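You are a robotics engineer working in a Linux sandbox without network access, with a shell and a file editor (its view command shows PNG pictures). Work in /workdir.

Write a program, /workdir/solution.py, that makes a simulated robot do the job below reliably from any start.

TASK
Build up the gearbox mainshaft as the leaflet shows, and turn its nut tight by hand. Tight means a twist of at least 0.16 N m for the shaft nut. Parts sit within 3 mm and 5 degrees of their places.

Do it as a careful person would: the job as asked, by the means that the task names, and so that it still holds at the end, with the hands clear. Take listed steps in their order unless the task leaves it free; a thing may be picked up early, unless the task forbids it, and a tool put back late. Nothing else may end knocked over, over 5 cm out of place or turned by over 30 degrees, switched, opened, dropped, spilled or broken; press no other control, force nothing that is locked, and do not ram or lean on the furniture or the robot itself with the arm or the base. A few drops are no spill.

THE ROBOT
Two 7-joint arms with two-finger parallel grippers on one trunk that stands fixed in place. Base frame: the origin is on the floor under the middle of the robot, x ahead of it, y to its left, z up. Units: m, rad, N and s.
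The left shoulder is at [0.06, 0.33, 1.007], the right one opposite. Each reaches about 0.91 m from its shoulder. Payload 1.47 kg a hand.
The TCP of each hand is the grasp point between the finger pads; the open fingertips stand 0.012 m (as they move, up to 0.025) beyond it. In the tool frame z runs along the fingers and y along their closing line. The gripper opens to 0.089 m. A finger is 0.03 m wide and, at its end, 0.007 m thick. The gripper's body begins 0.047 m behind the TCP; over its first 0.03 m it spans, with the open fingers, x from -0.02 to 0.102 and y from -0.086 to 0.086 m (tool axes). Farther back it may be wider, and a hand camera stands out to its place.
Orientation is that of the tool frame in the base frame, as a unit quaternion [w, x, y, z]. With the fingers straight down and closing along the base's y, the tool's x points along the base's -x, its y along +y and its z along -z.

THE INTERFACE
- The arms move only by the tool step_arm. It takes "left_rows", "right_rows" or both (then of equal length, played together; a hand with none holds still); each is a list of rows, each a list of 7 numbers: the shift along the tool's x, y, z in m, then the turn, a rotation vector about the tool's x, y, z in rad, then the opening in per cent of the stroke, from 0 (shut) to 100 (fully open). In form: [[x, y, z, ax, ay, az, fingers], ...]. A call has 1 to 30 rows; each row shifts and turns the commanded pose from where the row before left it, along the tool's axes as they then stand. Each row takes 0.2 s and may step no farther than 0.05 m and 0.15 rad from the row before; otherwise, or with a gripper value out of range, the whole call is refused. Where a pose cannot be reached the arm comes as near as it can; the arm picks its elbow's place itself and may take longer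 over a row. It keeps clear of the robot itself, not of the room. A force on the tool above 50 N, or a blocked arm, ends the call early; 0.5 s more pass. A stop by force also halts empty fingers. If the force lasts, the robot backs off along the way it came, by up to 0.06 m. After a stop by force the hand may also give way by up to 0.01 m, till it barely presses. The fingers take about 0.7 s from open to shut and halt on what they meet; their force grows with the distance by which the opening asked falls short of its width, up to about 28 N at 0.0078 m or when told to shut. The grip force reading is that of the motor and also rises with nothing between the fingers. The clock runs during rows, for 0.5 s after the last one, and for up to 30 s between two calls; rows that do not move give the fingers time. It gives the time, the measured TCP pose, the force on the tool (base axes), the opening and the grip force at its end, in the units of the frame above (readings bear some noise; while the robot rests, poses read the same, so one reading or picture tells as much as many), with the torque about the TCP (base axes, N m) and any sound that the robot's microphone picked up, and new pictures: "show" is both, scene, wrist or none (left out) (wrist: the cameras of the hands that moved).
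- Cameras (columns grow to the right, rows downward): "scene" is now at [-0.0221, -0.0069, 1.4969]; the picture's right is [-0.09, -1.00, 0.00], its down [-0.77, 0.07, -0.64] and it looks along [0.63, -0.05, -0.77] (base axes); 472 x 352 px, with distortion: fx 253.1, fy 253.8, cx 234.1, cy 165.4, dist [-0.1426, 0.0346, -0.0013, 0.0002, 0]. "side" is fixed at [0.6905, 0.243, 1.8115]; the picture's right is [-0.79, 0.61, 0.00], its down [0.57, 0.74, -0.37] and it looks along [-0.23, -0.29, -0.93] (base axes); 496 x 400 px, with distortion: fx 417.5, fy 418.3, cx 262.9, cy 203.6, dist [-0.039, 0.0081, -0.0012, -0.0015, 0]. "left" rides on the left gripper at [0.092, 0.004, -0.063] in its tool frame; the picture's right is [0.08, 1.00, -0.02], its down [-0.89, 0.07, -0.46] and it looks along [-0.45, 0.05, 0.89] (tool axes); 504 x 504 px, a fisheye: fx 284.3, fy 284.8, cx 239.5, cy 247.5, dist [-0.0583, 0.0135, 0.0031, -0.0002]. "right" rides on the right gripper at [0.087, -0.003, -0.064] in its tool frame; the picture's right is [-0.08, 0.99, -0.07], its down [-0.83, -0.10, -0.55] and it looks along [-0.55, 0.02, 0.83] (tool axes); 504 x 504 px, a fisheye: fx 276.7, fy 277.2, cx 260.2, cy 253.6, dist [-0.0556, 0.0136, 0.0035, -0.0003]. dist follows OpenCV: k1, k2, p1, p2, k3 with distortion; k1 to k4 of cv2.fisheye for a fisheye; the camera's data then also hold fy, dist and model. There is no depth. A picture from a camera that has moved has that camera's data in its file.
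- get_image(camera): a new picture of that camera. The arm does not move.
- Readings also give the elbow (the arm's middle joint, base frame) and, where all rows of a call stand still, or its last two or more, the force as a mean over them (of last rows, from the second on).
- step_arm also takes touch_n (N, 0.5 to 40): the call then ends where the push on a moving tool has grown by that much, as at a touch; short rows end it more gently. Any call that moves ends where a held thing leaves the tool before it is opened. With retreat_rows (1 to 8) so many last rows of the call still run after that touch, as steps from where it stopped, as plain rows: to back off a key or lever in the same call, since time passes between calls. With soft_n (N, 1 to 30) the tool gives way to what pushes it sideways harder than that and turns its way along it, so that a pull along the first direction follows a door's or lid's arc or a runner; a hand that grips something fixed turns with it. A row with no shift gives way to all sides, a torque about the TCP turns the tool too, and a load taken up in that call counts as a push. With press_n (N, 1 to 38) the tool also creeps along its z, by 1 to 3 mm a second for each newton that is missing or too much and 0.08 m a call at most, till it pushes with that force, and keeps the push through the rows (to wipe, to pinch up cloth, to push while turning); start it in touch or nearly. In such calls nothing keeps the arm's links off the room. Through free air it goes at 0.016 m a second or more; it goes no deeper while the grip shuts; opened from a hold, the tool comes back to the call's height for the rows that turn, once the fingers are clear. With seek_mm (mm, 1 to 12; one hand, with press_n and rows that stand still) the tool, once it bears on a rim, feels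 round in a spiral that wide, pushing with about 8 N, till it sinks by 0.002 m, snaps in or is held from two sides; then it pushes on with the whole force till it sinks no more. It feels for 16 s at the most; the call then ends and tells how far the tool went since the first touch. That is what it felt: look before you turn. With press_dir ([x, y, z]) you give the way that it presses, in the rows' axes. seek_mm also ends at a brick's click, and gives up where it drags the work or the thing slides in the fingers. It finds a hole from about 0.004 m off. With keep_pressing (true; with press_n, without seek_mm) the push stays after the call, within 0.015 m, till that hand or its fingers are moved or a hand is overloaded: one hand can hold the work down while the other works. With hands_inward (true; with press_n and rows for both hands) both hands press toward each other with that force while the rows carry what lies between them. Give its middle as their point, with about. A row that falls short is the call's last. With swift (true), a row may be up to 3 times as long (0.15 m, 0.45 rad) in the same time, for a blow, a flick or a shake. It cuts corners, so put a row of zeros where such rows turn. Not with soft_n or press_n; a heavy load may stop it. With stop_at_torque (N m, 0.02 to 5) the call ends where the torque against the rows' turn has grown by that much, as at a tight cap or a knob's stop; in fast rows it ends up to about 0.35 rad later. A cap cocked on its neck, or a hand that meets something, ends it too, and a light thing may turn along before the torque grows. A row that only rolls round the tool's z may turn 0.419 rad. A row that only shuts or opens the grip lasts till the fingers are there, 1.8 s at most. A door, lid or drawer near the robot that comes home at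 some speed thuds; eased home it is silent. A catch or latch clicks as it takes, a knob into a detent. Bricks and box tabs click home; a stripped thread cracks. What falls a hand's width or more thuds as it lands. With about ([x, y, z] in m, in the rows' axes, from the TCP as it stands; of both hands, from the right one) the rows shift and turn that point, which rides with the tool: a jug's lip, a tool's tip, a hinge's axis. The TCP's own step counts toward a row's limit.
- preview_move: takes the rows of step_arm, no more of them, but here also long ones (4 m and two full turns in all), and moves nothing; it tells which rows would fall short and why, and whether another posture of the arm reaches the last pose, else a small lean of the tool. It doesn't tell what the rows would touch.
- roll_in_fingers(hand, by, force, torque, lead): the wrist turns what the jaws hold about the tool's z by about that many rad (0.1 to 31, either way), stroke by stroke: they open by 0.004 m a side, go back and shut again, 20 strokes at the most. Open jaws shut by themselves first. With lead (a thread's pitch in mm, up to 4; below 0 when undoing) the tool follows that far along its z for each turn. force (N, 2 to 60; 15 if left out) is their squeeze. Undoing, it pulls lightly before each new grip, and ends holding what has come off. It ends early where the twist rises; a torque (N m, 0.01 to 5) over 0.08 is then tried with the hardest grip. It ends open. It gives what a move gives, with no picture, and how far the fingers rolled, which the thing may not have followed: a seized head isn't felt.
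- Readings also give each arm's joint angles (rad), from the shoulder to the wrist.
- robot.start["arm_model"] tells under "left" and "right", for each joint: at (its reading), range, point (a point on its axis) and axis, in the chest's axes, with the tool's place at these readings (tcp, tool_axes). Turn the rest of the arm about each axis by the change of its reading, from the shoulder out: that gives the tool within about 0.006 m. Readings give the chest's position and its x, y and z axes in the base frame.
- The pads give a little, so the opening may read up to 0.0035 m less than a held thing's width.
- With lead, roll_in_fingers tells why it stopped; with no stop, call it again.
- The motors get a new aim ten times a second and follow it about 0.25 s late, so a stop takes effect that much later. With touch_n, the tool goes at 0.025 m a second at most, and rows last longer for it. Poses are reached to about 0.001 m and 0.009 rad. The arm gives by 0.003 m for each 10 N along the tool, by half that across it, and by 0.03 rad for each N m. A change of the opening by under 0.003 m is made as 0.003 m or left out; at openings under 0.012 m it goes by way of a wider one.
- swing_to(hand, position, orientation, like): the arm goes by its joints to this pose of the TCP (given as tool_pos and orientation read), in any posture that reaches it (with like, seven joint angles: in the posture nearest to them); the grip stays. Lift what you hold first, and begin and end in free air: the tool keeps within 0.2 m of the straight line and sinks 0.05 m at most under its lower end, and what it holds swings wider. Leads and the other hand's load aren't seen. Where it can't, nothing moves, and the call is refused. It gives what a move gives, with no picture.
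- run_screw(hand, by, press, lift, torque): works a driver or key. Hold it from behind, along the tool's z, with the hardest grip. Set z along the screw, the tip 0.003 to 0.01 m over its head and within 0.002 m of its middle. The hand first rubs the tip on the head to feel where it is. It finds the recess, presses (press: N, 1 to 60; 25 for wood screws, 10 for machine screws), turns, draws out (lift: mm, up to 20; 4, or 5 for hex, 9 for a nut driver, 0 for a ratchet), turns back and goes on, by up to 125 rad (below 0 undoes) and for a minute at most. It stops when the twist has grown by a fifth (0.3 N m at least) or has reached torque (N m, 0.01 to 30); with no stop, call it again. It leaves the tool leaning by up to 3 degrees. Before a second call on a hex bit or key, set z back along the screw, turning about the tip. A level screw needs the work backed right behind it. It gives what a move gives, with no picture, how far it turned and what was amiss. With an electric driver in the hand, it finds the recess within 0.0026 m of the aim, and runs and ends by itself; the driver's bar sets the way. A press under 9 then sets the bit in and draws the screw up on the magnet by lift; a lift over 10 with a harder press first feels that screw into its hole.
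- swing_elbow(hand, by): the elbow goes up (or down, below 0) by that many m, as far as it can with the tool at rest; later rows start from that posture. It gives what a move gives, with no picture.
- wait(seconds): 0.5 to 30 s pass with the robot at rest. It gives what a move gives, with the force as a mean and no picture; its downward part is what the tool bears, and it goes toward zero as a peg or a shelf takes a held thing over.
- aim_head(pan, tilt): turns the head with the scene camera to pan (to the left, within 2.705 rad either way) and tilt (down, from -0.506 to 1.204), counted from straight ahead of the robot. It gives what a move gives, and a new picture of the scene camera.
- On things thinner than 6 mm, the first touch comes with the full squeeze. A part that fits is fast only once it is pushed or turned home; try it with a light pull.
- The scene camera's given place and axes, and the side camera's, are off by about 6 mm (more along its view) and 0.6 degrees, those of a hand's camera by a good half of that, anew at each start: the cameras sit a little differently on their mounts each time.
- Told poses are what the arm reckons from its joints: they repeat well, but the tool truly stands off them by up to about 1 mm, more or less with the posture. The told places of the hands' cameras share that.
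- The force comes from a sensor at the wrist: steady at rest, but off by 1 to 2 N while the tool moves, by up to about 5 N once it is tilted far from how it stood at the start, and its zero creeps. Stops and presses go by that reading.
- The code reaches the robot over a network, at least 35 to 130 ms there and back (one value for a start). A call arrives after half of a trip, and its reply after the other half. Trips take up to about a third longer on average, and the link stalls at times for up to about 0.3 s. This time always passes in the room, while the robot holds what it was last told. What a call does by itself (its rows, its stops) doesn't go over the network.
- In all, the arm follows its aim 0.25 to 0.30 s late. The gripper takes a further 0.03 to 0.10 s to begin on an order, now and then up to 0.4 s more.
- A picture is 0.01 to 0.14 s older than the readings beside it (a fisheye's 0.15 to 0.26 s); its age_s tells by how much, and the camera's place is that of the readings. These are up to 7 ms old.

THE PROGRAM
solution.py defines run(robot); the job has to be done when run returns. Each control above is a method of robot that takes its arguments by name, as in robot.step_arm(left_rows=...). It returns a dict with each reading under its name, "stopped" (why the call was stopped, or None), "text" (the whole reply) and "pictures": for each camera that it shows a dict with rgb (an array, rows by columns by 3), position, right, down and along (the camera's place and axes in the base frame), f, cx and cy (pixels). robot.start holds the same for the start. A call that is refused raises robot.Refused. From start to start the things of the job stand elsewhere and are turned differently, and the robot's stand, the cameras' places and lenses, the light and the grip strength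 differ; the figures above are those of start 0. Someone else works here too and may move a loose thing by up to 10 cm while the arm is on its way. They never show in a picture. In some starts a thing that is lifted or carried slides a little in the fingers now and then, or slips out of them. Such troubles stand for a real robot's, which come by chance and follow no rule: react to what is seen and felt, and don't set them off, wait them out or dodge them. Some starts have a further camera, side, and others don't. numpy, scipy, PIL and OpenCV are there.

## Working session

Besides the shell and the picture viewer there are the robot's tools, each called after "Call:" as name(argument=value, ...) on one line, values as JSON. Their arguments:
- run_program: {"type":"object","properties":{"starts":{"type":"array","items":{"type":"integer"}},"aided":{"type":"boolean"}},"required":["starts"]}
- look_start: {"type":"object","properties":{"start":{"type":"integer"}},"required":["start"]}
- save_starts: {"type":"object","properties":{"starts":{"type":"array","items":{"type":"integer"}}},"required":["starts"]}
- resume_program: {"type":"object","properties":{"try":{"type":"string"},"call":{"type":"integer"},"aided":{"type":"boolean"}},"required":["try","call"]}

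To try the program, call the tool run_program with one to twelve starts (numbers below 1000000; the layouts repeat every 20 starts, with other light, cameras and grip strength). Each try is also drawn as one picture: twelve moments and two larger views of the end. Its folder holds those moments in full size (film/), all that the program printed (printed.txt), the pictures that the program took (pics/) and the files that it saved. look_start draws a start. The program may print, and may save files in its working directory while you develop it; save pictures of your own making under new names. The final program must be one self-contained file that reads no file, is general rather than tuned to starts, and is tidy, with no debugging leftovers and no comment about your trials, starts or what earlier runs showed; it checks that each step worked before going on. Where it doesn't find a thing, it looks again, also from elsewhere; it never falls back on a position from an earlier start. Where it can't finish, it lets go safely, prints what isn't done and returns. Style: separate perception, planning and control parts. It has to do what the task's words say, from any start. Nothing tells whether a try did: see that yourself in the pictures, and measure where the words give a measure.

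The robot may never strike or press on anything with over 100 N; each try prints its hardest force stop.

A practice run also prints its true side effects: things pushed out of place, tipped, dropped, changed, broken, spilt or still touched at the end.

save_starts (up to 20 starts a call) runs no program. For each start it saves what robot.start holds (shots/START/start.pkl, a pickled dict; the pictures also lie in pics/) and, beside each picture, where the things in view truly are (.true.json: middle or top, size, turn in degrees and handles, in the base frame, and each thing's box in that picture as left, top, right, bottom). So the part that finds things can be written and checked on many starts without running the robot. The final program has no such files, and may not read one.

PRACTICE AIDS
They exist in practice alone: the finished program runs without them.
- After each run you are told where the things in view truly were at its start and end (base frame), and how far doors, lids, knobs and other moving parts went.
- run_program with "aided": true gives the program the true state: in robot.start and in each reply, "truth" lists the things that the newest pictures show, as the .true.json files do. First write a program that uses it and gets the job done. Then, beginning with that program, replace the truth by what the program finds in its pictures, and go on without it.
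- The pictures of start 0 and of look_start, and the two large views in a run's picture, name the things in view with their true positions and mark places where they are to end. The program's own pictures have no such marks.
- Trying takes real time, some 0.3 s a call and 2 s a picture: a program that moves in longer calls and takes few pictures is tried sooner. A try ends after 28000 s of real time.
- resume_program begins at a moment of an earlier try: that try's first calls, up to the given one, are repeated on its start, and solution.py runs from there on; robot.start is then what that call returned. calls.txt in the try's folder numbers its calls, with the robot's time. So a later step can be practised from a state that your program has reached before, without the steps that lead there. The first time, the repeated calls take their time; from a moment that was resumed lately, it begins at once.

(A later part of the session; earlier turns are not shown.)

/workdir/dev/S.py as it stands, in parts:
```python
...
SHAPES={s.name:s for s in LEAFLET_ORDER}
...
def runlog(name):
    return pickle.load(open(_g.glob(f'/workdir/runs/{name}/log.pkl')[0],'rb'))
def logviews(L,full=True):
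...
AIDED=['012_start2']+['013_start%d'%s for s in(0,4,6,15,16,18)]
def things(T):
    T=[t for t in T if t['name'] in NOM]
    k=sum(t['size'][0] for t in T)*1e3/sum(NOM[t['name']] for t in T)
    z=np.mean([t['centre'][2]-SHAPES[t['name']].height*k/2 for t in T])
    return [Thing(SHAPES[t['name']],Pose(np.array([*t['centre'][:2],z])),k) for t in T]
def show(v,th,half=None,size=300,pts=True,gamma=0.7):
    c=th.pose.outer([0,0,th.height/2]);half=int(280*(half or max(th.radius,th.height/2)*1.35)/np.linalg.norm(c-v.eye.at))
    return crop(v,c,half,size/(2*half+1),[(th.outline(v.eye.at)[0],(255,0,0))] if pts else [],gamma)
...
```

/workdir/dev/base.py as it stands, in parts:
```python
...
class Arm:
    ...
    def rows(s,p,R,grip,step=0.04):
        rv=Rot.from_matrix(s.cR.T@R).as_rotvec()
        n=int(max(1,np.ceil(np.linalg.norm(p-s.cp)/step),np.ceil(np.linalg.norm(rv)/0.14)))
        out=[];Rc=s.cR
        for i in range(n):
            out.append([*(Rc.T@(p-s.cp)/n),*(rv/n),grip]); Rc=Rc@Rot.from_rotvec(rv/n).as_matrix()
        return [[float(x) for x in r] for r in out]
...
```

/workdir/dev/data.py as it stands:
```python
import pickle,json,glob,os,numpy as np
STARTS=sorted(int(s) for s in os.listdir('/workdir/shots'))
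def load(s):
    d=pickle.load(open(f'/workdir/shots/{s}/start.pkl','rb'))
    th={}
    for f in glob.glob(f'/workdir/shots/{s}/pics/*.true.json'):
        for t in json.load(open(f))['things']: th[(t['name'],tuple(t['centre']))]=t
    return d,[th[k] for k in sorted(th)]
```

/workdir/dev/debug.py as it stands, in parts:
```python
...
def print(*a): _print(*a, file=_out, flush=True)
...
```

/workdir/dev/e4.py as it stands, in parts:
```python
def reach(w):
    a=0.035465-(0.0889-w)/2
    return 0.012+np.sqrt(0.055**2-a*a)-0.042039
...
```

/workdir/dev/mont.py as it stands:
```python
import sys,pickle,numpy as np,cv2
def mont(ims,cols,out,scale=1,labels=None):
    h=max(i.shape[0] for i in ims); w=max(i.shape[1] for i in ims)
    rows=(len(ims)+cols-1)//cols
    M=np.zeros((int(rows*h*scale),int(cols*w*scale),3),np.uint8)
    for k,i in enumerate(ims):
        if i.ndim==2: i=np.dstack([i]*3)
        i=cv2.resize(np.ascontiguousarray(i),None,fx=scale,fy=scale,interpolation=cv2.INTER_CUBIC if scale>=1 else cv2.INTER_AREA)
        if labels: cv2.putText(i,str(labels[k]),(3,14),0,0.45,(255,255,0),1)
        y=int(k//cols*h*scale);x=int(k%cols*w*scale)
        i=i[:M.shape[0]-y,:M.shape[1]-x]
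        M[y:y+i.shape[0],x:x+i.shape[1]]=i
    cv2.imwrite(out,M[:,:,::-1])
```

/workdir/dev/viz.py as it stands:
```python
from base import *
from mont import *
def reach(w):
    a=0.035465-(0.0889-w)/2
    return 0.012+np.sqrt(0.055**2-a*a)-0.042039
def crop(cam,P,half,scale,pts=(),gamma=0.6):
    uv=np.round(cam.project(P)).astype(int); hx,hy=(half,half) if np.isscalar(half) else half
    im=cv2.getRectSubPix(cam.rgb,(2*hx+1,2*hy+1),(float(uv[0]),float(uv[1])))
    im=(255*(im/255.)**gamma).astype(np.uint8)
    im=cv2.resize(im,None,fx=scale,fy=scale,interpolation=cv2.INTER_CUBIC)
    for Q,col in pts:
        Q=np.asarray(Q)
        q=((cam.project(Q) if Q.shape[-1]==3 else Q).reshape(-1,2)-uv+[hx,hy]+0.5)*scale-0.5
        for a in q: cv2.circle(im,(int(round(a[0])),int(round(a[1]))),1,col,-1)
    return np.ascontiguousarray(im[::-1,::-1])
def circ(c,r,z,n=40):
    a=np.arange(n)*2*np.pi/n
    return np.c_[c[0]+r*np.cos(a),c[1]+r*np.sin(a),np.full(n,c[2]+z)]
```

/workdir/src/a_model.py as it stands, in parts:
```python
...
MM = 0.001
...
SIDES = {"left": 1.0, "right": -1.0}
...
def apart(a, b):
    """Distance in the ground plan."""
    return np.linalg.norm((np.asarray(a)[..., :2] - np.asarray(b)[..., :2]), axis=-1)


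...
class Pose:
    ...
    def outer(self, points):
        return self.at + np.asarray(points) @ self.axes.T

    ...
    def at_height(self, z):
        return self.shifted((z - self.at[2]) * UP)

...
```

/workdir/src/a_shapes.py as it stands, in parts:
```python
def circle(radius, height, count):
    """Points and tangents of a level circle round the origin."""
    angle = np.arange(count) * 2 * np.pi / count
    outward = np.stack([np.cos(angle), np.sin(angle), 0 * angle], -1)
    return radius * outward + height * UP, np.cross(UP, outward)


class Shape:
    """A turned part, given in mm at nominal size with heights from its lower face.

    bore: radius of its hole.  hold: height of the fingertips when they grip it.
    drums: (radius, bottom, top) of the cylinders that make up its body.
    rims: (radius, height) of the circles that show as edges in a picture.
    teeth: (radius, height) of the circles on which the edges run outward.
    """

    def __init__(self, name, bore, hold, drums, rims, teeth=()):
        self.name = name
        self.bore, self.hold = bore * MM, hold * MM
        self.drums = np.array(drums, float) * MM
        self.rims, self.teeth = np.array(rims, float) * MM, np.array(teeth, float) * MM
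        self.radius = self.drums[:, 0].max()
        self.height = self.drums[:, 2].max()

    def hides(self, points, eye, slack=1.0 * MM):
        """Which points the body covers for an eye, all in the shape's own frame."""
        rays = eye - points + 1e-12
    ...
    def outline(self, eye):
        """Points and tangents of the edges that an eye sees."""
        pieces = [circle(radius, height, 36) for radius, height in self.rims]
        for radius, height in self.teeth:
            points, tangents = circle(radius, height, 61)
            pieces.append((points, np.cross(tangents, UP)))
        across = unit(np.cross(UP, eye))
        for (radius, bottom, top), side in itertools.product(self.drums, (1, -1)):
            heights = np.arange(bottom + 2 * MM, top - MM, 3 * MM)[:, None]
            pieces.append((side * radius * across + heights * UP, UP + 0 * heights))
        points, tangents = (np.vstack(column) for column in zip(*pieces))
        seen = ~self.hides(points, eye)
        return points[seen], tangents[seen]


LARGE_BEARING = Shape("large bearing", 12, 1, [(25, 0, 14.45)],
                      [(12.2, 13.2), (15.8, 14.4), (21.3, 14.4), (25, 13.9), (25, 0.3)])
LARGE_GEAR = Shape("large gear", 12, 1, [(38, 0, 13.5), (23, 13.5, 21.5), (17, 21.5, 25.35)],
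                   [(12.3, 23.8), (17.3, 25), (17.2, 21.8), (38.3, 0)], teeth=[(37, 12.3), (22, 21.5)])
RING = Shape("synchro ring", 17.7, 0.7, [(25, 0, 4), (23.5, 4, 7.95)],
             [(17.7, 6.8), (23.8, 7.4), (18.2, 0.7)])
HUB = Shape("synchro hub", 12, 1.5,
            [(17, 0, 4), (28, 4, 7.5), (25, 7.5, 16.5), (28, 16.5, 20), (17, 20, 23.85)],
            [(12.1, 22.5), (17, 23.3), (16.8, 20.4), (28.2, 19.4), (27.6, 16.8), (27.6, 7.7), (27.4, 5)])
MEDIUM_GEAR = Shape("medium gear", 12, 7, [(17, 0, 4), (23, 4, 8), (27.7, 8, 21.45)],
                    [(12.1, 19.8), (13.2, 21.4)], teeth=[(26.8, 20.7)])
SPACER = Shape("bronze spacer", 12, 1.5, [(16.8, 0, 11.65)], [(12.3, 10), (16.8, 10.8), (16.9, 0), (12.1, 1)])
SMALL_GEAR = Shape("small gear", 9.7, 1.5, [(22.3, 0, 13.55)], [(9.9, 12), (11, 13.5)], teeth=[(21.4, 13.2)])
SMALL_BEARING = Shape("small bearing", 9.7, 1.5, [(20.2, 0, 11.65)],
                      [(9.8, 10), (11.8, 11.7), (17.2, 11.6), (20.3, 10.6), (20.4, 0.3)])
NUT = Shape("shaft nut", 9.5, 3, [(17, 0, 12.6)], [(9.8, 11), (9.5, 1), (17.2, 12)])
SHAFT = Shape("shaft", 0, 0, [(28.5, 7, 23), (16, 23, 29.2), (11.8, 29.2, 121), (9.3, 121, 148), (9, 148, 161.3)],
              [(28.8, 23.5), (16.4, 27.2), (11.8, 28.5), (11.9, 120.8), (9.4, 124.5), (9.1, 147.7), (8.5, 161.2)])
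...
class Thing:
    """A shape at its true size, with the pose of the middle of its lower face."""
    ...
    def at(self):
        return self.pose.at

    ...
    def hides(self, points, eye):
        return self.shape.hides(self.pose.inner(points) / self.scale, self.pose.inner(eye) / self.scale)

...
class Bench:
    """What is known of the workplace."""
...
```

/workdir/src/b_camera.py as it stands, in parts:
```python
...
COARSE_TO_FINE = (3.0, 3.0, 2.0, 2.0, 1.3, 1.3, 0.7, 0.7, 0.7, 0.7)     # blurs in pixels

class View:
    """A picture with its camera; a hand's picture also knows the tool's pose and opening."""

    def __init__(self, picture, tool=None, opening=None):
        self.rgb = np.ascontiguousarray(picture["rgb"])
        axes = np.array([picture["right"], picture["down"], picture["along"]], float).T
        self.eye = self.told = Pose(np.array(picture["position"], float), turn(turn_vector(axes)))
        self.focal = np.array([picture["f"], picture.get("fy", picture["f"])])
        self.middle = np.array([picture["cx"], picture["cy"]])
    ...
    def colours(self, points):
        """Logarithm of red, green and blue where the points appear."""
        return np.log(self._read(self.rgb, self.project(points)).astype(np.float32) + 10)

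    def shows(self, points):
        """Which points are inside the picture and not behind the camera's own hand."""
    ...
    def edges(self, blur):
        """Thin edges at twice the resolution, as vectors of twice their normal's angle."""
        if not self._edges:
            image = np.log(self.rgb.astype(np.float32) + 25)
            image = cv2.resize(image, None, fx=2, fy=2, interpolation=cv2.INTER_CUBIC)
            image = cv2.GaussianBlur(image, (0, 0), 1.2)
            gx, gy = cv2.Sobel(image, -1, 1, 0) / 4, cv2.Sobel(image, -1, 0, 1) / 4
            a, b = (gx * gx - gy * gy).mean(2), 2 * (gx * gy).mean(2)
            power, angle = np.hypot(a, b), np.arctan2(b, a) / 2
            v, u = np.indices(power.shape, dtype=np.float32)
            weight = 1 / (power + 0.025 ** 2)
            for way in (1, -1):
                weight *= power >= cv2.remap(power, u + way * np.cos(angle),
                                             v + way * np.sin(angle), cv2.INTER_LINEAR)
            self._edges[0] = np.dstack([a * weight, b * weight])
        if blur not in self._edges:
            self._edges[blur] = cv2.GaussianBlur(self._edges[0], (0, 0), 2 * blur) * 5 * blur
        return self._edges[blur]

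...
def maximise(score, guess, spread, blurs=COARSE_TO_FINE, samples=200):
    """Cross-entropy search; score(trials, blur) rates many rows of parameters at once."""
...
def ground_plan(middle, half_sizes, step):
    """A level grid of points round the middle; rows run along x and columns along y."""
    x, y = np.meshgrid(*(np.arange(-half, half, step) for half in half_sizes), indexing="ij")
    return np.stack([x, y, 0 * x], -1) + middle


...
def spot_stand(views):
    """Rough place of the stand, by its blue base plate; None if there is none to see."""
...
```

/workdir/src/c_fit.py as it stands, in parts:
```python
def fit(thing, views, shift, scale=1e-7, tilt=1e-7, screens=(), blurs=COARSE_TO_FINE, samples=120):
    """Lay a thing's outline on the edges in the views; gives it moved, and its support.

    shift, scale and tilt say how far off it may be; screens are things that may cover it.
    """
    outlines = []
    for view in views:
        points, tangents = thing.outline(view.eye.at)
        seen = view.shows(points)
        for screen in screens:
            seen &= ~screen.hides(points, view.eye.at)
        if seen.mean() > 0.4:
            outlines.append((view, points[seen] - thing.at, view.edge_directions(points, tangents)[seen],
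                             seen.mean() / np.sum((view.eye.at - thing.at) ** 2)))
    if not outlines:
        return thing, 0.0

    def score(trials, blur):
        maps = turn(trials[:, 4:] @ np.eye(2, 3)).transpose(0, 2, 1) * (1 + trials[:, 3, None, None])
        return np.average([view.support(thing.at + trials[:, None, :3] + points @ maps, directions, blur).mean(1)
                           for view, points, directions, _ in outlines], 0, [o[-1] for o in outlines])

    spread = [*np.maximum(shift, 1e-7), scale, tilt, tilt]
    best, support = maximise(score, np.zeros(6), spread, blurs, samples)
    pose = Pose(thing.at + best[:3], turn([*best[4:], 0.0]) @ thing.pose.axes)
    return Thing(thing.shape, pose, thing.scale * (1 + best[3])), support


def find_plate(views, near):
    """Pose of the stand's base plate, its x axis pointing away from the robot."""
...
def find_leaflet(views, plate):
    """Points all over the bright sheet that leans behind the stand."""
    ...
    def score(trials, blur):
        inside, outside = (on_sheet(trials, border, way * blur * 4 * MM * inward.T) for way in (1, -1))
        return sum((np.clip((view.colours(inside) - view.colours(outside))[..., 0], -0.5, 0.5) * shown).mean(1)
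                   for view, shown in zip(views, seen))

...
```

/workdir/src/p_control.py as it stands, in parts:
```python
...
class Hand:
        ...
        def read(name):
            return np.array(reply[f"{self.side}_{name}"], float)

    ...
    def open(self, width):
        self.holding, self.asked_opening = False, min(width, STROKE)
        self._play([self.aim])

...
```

```bash
cd /workdir && cat > src/d_find.py <<'E'
def round_spots(views, bench):
    """Places on the bench that edges run round, as they do round a part's bore."""
    step = 2 * MM
    grid = bench.plate.outer(ground_plan([0.02, 0.0, 13 * MM], (0.27, 0.58), step))
    total, weights = 0.0, 1e-6
    for view in views:
        weight = view.shows(grid) / np.linalg.norm(grid - view.eye.at, axis=-1) ** 6
        weight = cv2.erode(weight * ~bench.shaft.hides(grid, view.eye.at), np.ones((5, 5)))
        slopes = doubled_slopes(view.colours(grid))
        total, weights = total + weight * slopes / (abs(slopes) + 0.15 ** 2), weights + weight
    around = ground_plan(step * np.array([0.5, 0.5, 0]), (11.5 * step,) * 2, step) @ [1j, 1, 0]
    kernel = np.exp(2j * np.angle(around)) * (abs(abs(around) - 14 * MM) < 7 * MM)
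    roundness = sum(cv2.filter2D(part(total / weights), -1, part(kernel)) for part in (np.real, np.imag))
    roundness = cv2.GaussianBlur(roundness, (0, 0), 1.0) / np.count_nonzero(kernel)
    return grid, roundness


E
python - <<'E'
p='src/b_camera.py';s=open(p).read()
s=s.replace('''            image = cv2.GaussianBlur(image, (0, 0), 1.2)
            gx, gy = cv2.Sobel(image, -1, 1, 0) / 4, cv2.Sobel(image, -1, 0, 1) / 4
            a, b = (gx * gx - gy * gy).mean(2), 2 * (gx * gy).mean(2)
            power, angle = np.hypot(a, b), np.arctan2(b, a) / 2
''','''            slopes = doubled_slopes(cv2.GaussianBlur(image, (0, 0), 1.2))
            power, angle = abs(slopes), np.angle(slopes) / 2
''').replace("np.dstack([a * weight, b * weight])","np.dstack([slopes.real * weight, slopes.imag * weight])")
s=s.replace('''class View:''','''def doubled_slopes(image):
    """Gradients as squared complex numbers, so that both sides of an edge count alike."""
    return (((cv2.Sobel(image, -1, 1, 0) + 1j * cv2.Sobel(image, -1, 0, 1)) / 4) ** 2).mean(2)


class View:''')
open(p,'w').write(s)
E
cat >> dev/S.py <<'E'

SURVEYS=AIDED+sorted(os.path.basename(f) for f in _g.glob('/workdir/runs/014_*'))
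def surveyed(name,full=0):
    L=runlog(name);V=logviews(L,full);n=7 if name>'014' else 6
    VV={s:[v for v in V if v.side==s][1:n] for s in SIDES};vs=VV['left']+VV['right']
    P=things(L[0][2]['truth']);f='/workdir/dev/cache_%s.pkl'%name
    if os.path.exists(f): pa,px,lf,sa=pickle.load(open(f,'rb'))
    else:
        plate=find_plate(vs,spot_stand(vs)).at_height(P[0].at[2])
        sa=fit(Thing(SHAFT,Pose(plate.at),P[0].scale),vs,[.004,.004,0],blurs=(6,6,4,4)+COARSE_TO_FINE)[0].at
        pa,px=plate.at,plate.axes;lf=find_leaflet(vs,Pose(sa,px));pickle.dump((pa,px,lf,sa),open(f,'wb'))
    return L,VV,vs,Bench(Pose(sa,px),lf,Thing(SHAFT,Pose(sa),P[0].scale),P)
E
cd dev && cat > t23.py <<'E'
from S import *
ims=[]
for name in SURVEYS:
    L,VV,vs,b=surveyed(name);t=time.time()
    G,R=round_spots(vs,b);t=time.time()-t
    pk=(R==cv2.dilate(R,np.ones((13,13))))&(R>0.02)
    Q=G[pk];r=R[pk];D=apart(Q[:,None],np.array([p.at for p in b.loose])[None])
    ok=(D.min(1)>0.015)&(apart(Q[:,None],b.leaflet[None]).min(1)>0.01)&(apart(Q,b.shaft.at)>0.02)
    print(name[9:],round(t,1),(r[D.argmin(0)]*100).round().astype(int),(D.min(0)*1e3).round().astype(int),np.sort(r[ok])[::-1][[0,2,5]],ok.sum())
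    ims.append(np.clip(R*700+50,0,255).astype(np.uint8)[::-1,::-1])
mont(ims[:9],3,'/workdir/m.png',0.9)
E
python t23.py
```

```text
2 2.4 [69 48 45 36 72 36 71 62 57 59] [1 6 6 2 3 1 2 4 2 1] [0.2  0.18 0.14] 165
0 2.4 [66 48 47 39 60 35 64 65 51 54] [2 5 2 1 2 0 3 3 7 2] [0.18 0.15 0.14] 164
4 2.4 [70 47 44 37 65 35 71 66 64 58] [1 4 1 4 3 1 2 6 3 2] [0.21 0.16 0.13] 159
6 2.4 [66 44 46 41 72 39 68 51 61 57] [1 3 4 1 1 1 2 3 2 2] [0.2  0.14 0.13] 175
15 2.4 [69 48 48 36 61 37 74 63 58 58] [1 1 1 0 3 3 3 1 5 1] [0.19 0.17 0.13] 188
16 2.5 [66 47 46 39 53 41 60 56 51 60] [ 1  3  3  0  5  1  3  2 10  1] [0.15 0.13 0.12] 172
18 2.6 [72 49 49 39 68 38 66 63 59 58] [1 5 2 1 3 1 3 4 3 2] [0.21 0.19 0.16] 157
101 2.9 [70 49 45 37 66 38 70 52 44 52] [2 2 5 2 1 4 2 7 6 3] [0.17 0.15 0.12] 170
103 3.0 [66 48 44 39 61 42 67 59 61 60] [1 6 3 1 2 3 2 1 1 1] [0.17 0.16 0.14] 180
105 3.0 [67 51 41 34 56 36 70 53 60 49] [3 1 2 3 3 1 3 1 4 1] [0.24 0.17 0.17] 166
107 3.0 [71 47 41 33 69 31 64 59 55 57] [2 0 1 1 2 1 1 4 3 3] [0.2  0.19 0.17] 173
108 3.0 [72 47 42 38 68 41 74 61 50 56] [2 5 4 0 1 3 1 6 4 0] [0.19 0.17 0.16] 168
109 2.9 [43 47 40 37 65 38 63 55 60 58] [6 1 3 3 4 2 5 2 5 3] [0.2  0.19 0.16] 171
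110 2.9 [68 45 44 38 65 33 72 60 58 59] [2 4 3 1 1 2 1 4 4 1] [0.2  0.18 0.13] 167
111 3.0 [69 49 46 39 66 36 70 63 61 55] [1 1 2 0 3 1 2 6 4 2] [0.17 0.16 0.13] 158
112 2.8 [67 48 42 37 66 37 68 58 41 56] [ 3  3  3  3  2  2  1  8 17  1] [0.41 0.18 0.14] 164
113 2.8 [65 52 46 42 58 39 64 62 57 43] [2 2 3 3 3 1 2 3 3 4] [0.21 0.16 0.14] 154
114 2.9 [76 46 41 37 70 43 71 62 57 53] [2 1 4 3 3 1 2 4 1 3] [0.2  0.17 0.13] 168
117 2.9 [68 49 47 37 54 43 57 54 55 57] [2 4 1 2 4 4 3 7 9 2] [0.19 0.15 0.12] 170
```

View /workdir/m.png

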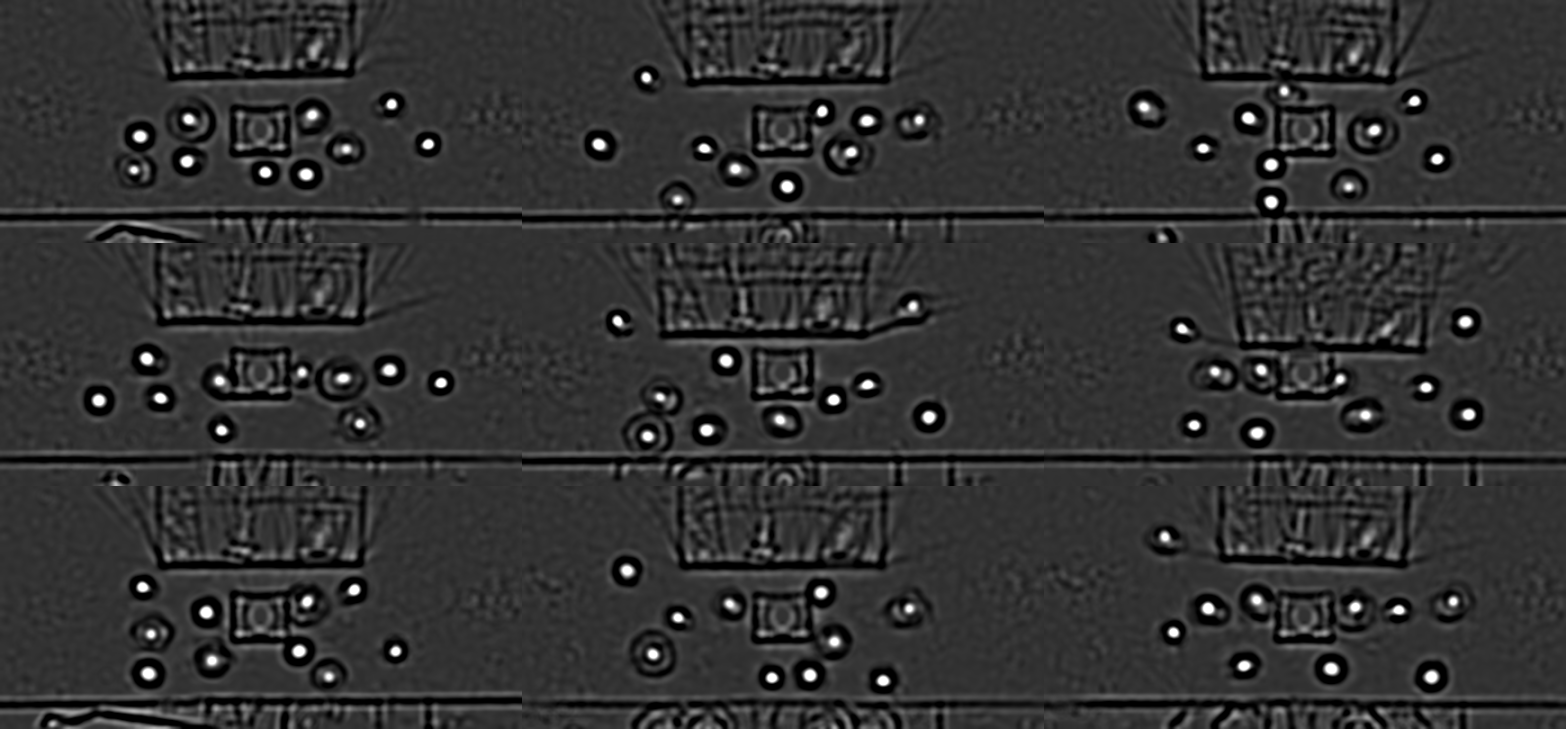

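```bash
cd /workdir && python - <<'E'
p='src/d_find.py';s=open(p).read()
s=s.replace('''    return grid, roundness
''','''    peaks = grid[(roundness == cv2.dilate(roundness, np.ones((15, 15)))) & (roundness > 0.19)]
    return [Pose(peak).at_height(bench.height) for peak in peaks
            if apart(peak, bench.leaflet).min() > 10 * MM and apart(peak, bench.shaft.at) > 35 * MM]


def best_views(views, thing, count=3):
    """The views that show a thing largest."""
    skin = thing.skin()
    return sorted(views, key=lambda view: -view.shows(skin).mean() / np.linalg.norm(view.eye.at - thing.at))[:count]
''')
open(p,'w').write(s+'\n')
E
cd dev && cat > t24.py <<'E'
from S import *
K=list(SHAPES.values());rows=[]
PAINT={'large bearing':(18.5,14.4),'large gear':(14.7,25),'synchro ring':(20.8,7.5),'synchro hub':(22,20),'medium gear':(18,21.4),'bronze spacer':(14.5,11.5),'small gear':(14,13.5),'small bearing':(14.5,11.6),'shaft nut':(12.8,12.5)}
def hue(th,views):
    o=[]
    for v in views:
        r,z=np.array(PAINT[th.shape.name])*MM*th.scale
        a=np.median(v.colours(th.pose.outer(circle(r,z,24)[0]))@[[1,1],[-1,0],[0,-1]],0);b=np.median(v.colours(th.pose.outer(circle(th.radius+0.02,0,24)[0]))@[[1,1],[-1,0],[0,-1]],0)
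        o.append(a-b)
    return np.mean(o,0)
for name in SURVEYS:
    L,VV,vs,b=surveyed(name);t=time.time()
    for sp in round_spots(vs,b):
        tr=min(b.loose,key=lambda p:apart(p.at,sp.at));k=tr.shape.name if apart(tr.at,sp.at)<0.02 else 'none'
        bv=best_views(vs,Thing(HUB,sp));F=[fit(Thing(s,sp,b.shaft.scale),bv,[.006,.006,0],screens=[b.shaft],blurs=(4,3,2,1.3,1.3,.7,.7),samples=80) for s in K]
        rows.append((name,k,np.array([f[1] for f in F]),np.array([apart(f[0].at,tr.at) for f in F])*1e3,np.array([hue(f[0],bv) for f in F])))
print(time.time()-t);pickle.dump(rows,open('conf.pkl','wb'))
for i,k in enumerate(list(SHAPES)+['none']):
    R=[r for r in rows if r[1]==k];S=np.array([r[2] for r in R])
    print('%14s'%k,len(R),'max',S.max(0))
    if k!='none': 
        H=np.array([r[4][i] for r in R]);print(' '*18,'own',np.percentile(S[:,i],[0,10,50]),'err',np.percentile([r[3][i] for r in R],[50,90,100]),'hue',H.min(0),H.max(0))
E
time python t24.py
```

```text
6.601154088973999
 large bearing 19 max [0.81 0.13 0.63 0.48 0.17 0.58 0.11 0.59 0.46]
                   own [0.51 0.58 0.7 ] err [1.24 2.51 4.23] hue [0.47 0.61] [0.88 1.68]
    large gear 19 max [0.35 0.38 0.36 0.49 0.26 0.41 0.16 0.35 0.34]
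                   own [0.16 0.18 0.29] err [1.09 2.3  2.84] hue [0.06 0.1 ] [0.13 0.25]
  synchro ring 38 max [0.43 0.16 0.73 0.4  0.15 0.48 0.14 0.4  0.5 ]
                   own [0.4  0.5  0.64] err [1.53 4.71 7.39] hue [0.09 0.56] [0.4  1.53]
   synchro hub 19 max [0.39 0.35 0.36 0.78 0.23 0.49 0.16 0.37 0.4 ]
                   own [0.54 0.56 0.67] err [1.18 2.34 2.73] hue [0.04 0.11] [0.14 0.29]
   medium gear 19 max [0.18 0.13 0.16 0.19 0.48 0.23 0.22 0.2  0.25]
                   own [0.25 0.28 0.39] err [1.61 2.49 4.72] hue [0.05 0.09] [0.12 0.2 ]
 bronze spacer 19 max [0.44 0.16 0.47 0.32 0.24 0.78 0.26 0.48 0.5 ]
                   own [0.58 0.59 0.73] err [0.76 2.06 2.6 ] hue [0.08 0.32] [0.33 1.05]
    small gear 19 max [0.22 0.07 0.22 0.19 0.11 0.21 0.53 0.27 0.42]
                   own [0.2  0.27 0.36] err [1.04 2.36 4.36] hue [0.05 0.11] [0.13 0.22]
 small bearing 19 max [0.52 0.25 0.64 0.46 0.24 0.76 0.17 0.76 0.74]
                   own [0.54 0.61 0.69] err [1.11 2.14 2.49] hue [-0.3  -0.72] [-0.1  -0.31]
     shaft nut 19 max [0.3  0.12 0.37 0.29 0.17 0.4  0.26 0.47 0.65]
                   own [0.31 0.47 0.54] err [1.27 2.38 2.68] hue [0.03 0.06] [0.14 0.2 ]
          none 15 max [0.25 0.18 0.26 0.19 0.23 0.23 0.26 0.21 0.25]
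real	2m9.447s
user	2m8.899s
sys	0m2.522s
```

```bash
cd /workdir/dev && cat > t25.py <<'E'
from S import *
ims=[]
for name in SURVEYS[:6]:
    L,VV,vs,b=surveyed(name,1)
    p=[p for p in b.loose if p.shape is LARGE_GEAR][0]
    for v in best_views(vs,p,2):
        a,s=fit(p,[v],[.002,.002,0]);ims+=[show(v,a,pts=False,size=290),show(v,a,size=290)];print(round(s,2),end=' ')
mont(ims,6,'/workdir/m.png')
E
python t25.py
```

```text
0.39 0.41 0.25 0.28 0.34 0.31 0.25 0.19 0.37 0.37 0.25 0.29 
```

View /workdir/m.png

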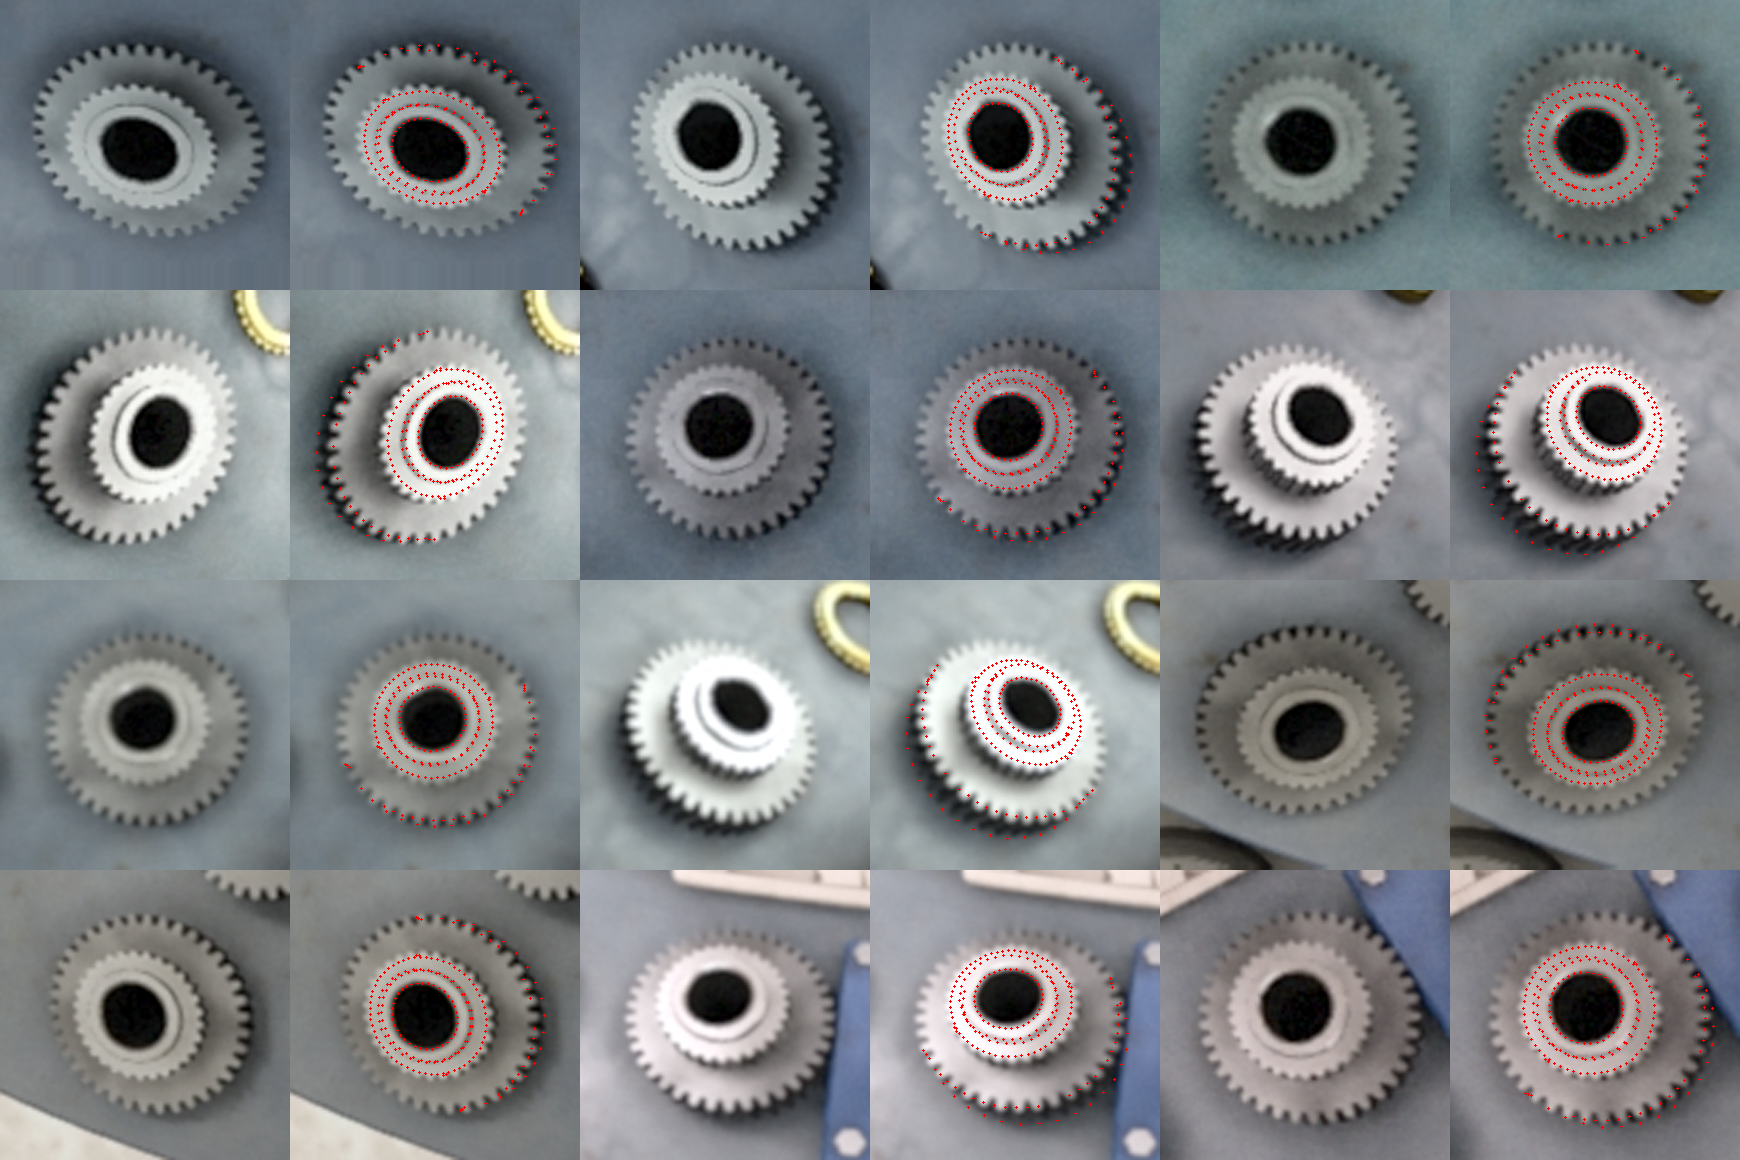

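```bash
cd /workdir && sed -i 's/teeth=\[(37, 12.3), (22, 21.5)\]/teeth=[(36.5, 12.8), (24, 20.8)]/; s/(23, 13.5, 21.5)/(24.5, 13.5, 21.5)/' src/a_shapes.py && cd dev && cat > t26.py <<'E'
from S import *
Z={'large gear':13.5,'medium gear':21.4,'small gear':13.5,'shaft nut':12.5,'synchro ring':4}
A={k:[] for k in Z};rs=np.arange(12,42,0.5)
for name in SURVEYS:
    L,VV,vs,b=surveyed(name,0)
    for p in b.loose:
        if p.shape.name in Z:
            v=best_views(vs,p,1)[0];a,s=fit(p,[v],[.002,.002,0])
            c=v.colours(a.pose.outer(np.array([circle(r*MM,Z[p.shape.name]*MM,192)[0] for r in rs])*a.scale)).mean(-1)
            F=abs(np.fft.rfft(c))**2;F[:,:5]=0;A[p.shape.name].append(F/(F.sum(1,keepdims=True)+192**2*0.01**2))
for k,a in A.items():
    a=np.array(a);m=a.mean(0);i,j=np.unravel_index(m.argmax(),m.shape);print(k,rs[i],j,m[i-4:i+5,j],np.sort(a[:,i,j])[:8],[int(x[i].argmax()) for x in a])
E
python t26.py
```

```text
large gear 36.5 38 [0.26 0.4  0.47 0.5  0.51 0.51 0.5  0.47 0.41] [0.06 0.07 0.07 0.09 0.27 0.36 0.39 0.5 ] [38, 37, 38, 37, 38, 37, 38, 37, 38, 38, 38, 38, 38, 38, 38, 38, 7, 38, 37]
medium gear 26.0 28 [0.48 0.71 0.79 0.82 0.82 0.8  0.78 0.73 0.68] [0.59 0.72 0.73 0.76 0.76 0.77 0.79 0.8 ] [28, 28, 28, 28, 28, 28, 28, 28, 28, 28, 28, 28, 28, 28, 28, 28, 28, 28, 28]
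small gear 20.5 21 [0.32 0.62 0.75 0.79 0.79 0.77 0.75 0.71 0.67] [0.4  0.51 0.67 0.76 0.76 0.77 0.79 0.79] [21, 21, 21, 21, 21, 21, 21, 21, 21, 21, 21, 21, 21, 21, 21, 21, 21, 21, 21]
shaft nut 16.5 8 [0.39 0.66 0.81 0.87 0.89 0.87 0.81 0.7  0.53] [0.73 0.8  0.84 0.86 0.88 0.88 0.89 0.9 ] [8, 8, 8, 8, 8, 8, 8, 8, 8, 8, 8, 8, 8, 8, 8, 8, 8, 8, 8]
synchro ring 22.0 5 [0.21 0.22 0.25 0.27 0.28 0.28 0.25 0.21 0.17] [0.02 0.04 0.05 0.06 0.06 0.13 0.14 0.15] [5, 8, 8, 5, 5, 8, 8, 8, 5, 5, 8, 5, 5, 5, 8, 8, 5, 5, 5, 6, 8, 5, 8, 5, 5, 8, 8, 5, 6, 5, 6, 6, 5, 8, 5, 5, 5, 7]
```

```bash
cd /workdir && python - <<'E'
p='src/a_shapes.py';s=open(p).read()
s=s.replace('''    teeth: (radius, height) of the circles on which the edges run outward.
    """

    def __init__(self, name, bore, hold, drums, rims, teeth=()):
        self.name = name
''','''    tint: redness and warmth of its top face against the bench.
    teeth: how many it has, and (radius, height) of the circle that runs through them.
    """

    def __init__(self, name, bore, hold, drums, rims, tint=STEEL, teeth=0, pitch_circle=(0, 0)):
        self.name, self.tint, self.teeth = name, tint, teeth
''').replace("self.rims, self.teeth = np.array(rims, float) * MM, np.array(teeth, float) * MM","self.rims, self.pitch_circle = np.array(rims) * MM, np.array(pitch_circle) * MM")
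s=s.replace('''        for radius, height in self.teeth:
            points, tangents = circle(radius, height, 61)
''','''        if self.teeth:
            points, tangents = circle(*self.pitch_circle, 2 * self.teeth + 1)
''')
s=s.replace("class Shape:","STEEL, BRASS, RED, BLUE = (0.04, 0.16), (0.0, 0.55), (0.38, 0.6), (-0.07, -0.45)\n\n\nclass Shape:")
s=s.replace("teeth=[(36.5, 12.8), (24, 20.8)]","STEEL, 38, (36.7, 12.8)").replace("teeth=[(26.8, 20.7)]","STEEL, 28, (26.5, 20.9)").replace("teeth=[(21.4, 13.2)]","STEEL, 21, (21, 13.2)")
s=s.replace("(25, 0.3)])","(25, 0.3)], RED)").replace("(18.2, 0.7)])","(18.2, 0.7)], BRASS)").replace("(12.1, 1)])","(12.1, 1)], BRASS)").replace("(20.4, 0.3)])","(20.4, 0.3)], BLUE)").replace("(17.2, 12)])","(17.2, 12)], STEEL, 8, (16.3, 12.4))")
open(p,'w').write(s)
E
cat >> src/d_find.py <<'E'
def likeness(part, view, support):
    """How much a fitted part looks like its kind, by edges, teeth and colour; 0.7 is usual."""
    shape = part.shape

    def along(radius, height, count):
        return view.colours(part.pose.outer(part.scale * circle(radius, height, count)[0]))

    face = along((shape.bore + shape.drums[-1, 0]) / 2, shape.height, 24)
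    around = along(shape.radius + 20 * MM, 0.0, 24)
    tint = np.median((face - np.median(around, 0)) @ [[0.75, 1], [-1, 0], [0.25, -1]], 0)
    off_colour = max(0.0, np.linalg.norm(np.clip(tint, -0.5, 0.6) - shape.tint) - 0.15)
    if shape.teeth:
        power = abs(np.fft.rfft(along(*shape.pitch_circle, 192).mean(1))) ** 2
        support = (support + power[shape.teeth - 1:shape.teeth + 2].sum() / (power[5:].sum() + 10)) / 2
    return support - off_colour


E
cd dev && cat > t24.py <<'E'
from S import *
K=list(SHAPES.values());rows=[]
for name in SURVEYS:
    L,VV,vs,b=surveyed(name);t=time.time()
    for sp in round_spots(vs,b):
        tr=min(b.loose,key=lambda p:apart(p.at,sp.at));k=tr.shape.name if apart(tr.at,sp.at)<0.02 else 'none'
        bv=best_views(vs,Thing(HUB,sp),2);F=[[fit(Thing(s,sp,b.shaft.scale),[v],[.006,.006,0],screens=[b.shaft],blurs=(4,3,2,1.3,1.3,.7,.7),samples=80) for v in bv] for s in K]
        rows.append((name,k,np.array([np.mean([likeness(f[0],v,f[1]) for f,v in zip(g,bv)]) for g in F]),np.array([apart(f[0][0].at,tr.at) for f in F])*1e3))
print(time.time()-t);pickle.dump(rows,open('conf.pkl','wb'))
for i,k in enumerate(list(SHAPES)+['none']):
    R=[r for r in rows if r[1]==k];S=np.array([r[2] for r in R])
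    print('%14s'%k,len(R),'max',S.max(0),*(['own',np.percentile(S[:,i],[0,10,50]),'err',np.percentile([r[3][i] for r in R],[50,90,100])] if k!='none' else []))
E
time python t24.py
```

```text
6.144040822982788
 large bearing 19 max [ 0.9   0.14  0.52  0.51 -0.14  0.6  -0.07  0.09  0.31] own [0.52 0.67 0.81] err [1.59 2.88 4.82]
    large gear 19 max [0.12 0.75 0.38 0.54 0.19 0.26 0.15 0.05 0.26] own [0.54 0.61 0.7 ] err [1.52 2.41 2.71]
  synchro ring 38 max [0.32 0.19 0.78 0.56 0.06 0.32 0.12 0.14 0.36] own [0.36 0.56 0.66] err [2.12 7.11 8.11]
   synchro hub 19 max [ 0.06  0.19  0.25  0.8   0.13  0.43  0.15 -0.01  0.26] own [0.55 0.65 0.75] err [1.45 2.64 2.96]
   medium gear 19 max [-0.11  0.24  0.01  0.21  0.73  0.13  0.17 -0.16  0.26] own [0.5  0.59 0.7 ] err [1.46 2.41 2.65]
 bronze spacer 19 max [ 0.12  0.07  0.16  0.28  0.15  0.85  0.08 -0.17  0.23] own [0.64 0.67 0.76] err [0.98 1.99 2.44]
    small gear 19 max [-0.17  0.19 -0.    0.25  0.17  0.03  0.72 -0.06  0.2 ] own [0.41 0.61 0.66] err [1.43 2.59 4.7 ]
 small bearing 19 max [ 0.15 -0.03  0.36  0.3   0.17  0.06 -0.23  0.84  0.05] own [0.61 0.68 0.75] err [1.13 1.83 4.39]
     shaft nut 19 max [-0.17  0.11  0.04  0.32  0.12  0.2   0.18  0.04  0.72] own [0.56 0.66 0.7 ] err [1.6  2.69 3.  ]
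          none 15 max [-0.3   0.08 -0.04  0.18  0.1  -0.13  0.11  0.18  0.3 ]
real	1m59.547s
user	1m59.581s
sys	0m1.442s
```

```bash
cd /workdir && python - <<'E'
p='src/c_fit.py';s=open(p).read()
s=s.replace("def fit(thing, views, shift, scale=1e-7, tilt=1e-7, screens=(), blurs=COARSE_TO_FINE, samples=120):","def fit(thing, views, shift, scale=1e-7, tilt=1e-7, reach=0.0, screens=(), blurs=COARSE_TO_FINE, samples=120):")
s=s.replace('''    shift, scale and tilt say how far off it may be; screens are things that may cover it.
''','''    shift, scale and tilt say how far off it may be after a level search as wide as reach.
    screens are things that may cover it.
''')
s=s.replace('''    spread = [*np.maximum(shift, 1e-7), scale, tilt, tilt]
    best, support = maximise(score, np.zeros(6), spread, blurs, samples)
''','''    spread = [*np.maximum(shift, 1e-7), scale, tilt, tilt]
    guesses = ground_plan(np.zeros(3), (reach + 1e-7,) * 2, 1.5 * MM).reshape(-1, 3) @ np.eye(3, 6)
    best, support = maximise(score, guesses[score(guesses, blurs[0]).argmax()], spread, blurs, samples)
''')
open(p,'w').write(s)
E
cd dev && sed -i 's/\[.006,.006,0\],screens=\[b.shaft\],blurs=(4,3,2,1.3,1.3,.7,.7),samples=80/[.001,.001,0],reach=.018,screens=[b.shaft],blurs=(1.3,1.3,.7,.7),samples=60/' t24.py && cat >> t24.py <<'E'
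for r in rows:
    if r[1]!='none':
        i=list(SHAPES).index(r[1])
        if r[2][i]<0.55 or r[3][i]>3.5: print(r[0],r[1],r[2],r[3][i])
E
time python t24.py
```

```text
5.780334711074829
 large bearing 19 max [ 0.9   0.15  0.57  0.45 -0.15  0.58 -0.05  0.08  0.31] own [0.53 0.67 0.81] err [1.55 2.89 3.99]
    large gear 19 max [0.11 0.75 0.42 0.53 0.18 0.26 0.18 0.07 0.28] own [0.53 0.61 0.7 ] err [1.67 2.39 2.87]
  synchro ring 38 max [ 0.33  0.19  0.78  0.56 -0.05  0.3   0.12  0.14  0.43] own [0.6  0.64 0.7 ] err [1.39 2.48 5.68]
   synchro hub 19 max [ 0.06  0.19  0.3   0.8   0.14  0.43  0.15 -0.01  0.26] own [0.55 0.67 0.75] err [1.31 2.62 2.94]
   medium gear 19 max [-0.1   0.24  0.03  0.21  0.72  0.15  0.17 -0.15  0.28] own [0.5 0.6 0.7] err [1.34 2.48 2.7 ]
 bronze spacer 19 max [ 0.07  0.07  0.17  0.28  0.16  0.85  0.09 -0.2   0.27] own [0.64 0.67 0.76] err [0.88 2.02 2.44]
    small gear 19 max [-0.14  0.19  0.04  0.25  0.15  0.08  0.72 -0.05  0.2 ] own [0.41 0.61 0.66] err [1.39 2.72 4.7 ]
 small bearing 19 max [ 0.15 -0.06  0.35  0.25  0.17  0.06 -0.22  0.84  0.05] own [0.61 0.68 0.75] err [1.08 1.9  4.5 ]
     shaft nut 19 max [-0.16  0.11  0.05  0.31  0.12  0.2   0.18  0.04  0.73] own [0.56 0.65 0.7 ] err [1.57 2.7  2.98]
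          none 15 max [-0.28  0.08 -0.02  0.2   0.1  -0.13  0.12  0.18  0.25]
013_start6 medium gear [-0.18  0.04 -0.16  0.21  0.5   0.04  0.17 -0.24  0.14] 1.295542741157682
013_start16 small bearing [-0.12 -0.3   0.24  0.05  0.12 -0.27 -0.33  0.7  -0.01] 4.50216576826303
013_start16 synchro ring [ 0.24  0.11  0.74  0.18 -0.17  0.21 -0.08 -0.36  0.19] 5.510614060727072
014_start101 large gear [ 0.06  0.53  0.16  0.34  0.11  0.13  0.12 -0.01  0.16] 2.1614972867301754
014_start101 small gear [-0.27  0.18 -0.13  0.2   0.04 -0.1   0.72 -0.19  0.18] 4.702704214676525
014_start103 small gear [-0.14  0.06  0.04  0.25  0.12  0.08  0.41 -0.25  0.13] 0.7647490606555908
014_start109 large bearing [ 0.53 -0.19  0.24  0.2  -0.29  0.31 -0.23 -0.43  0.21] 3.991745481457038
014_start112 synchro ring [ 0.27 -0.19  0.6   0.03 -0.08  0.3   0.08 -0.33  0.1 ] 5.675384999573268
real	2m0.259s
user	2m0.578s
sys	0m1.871s
```

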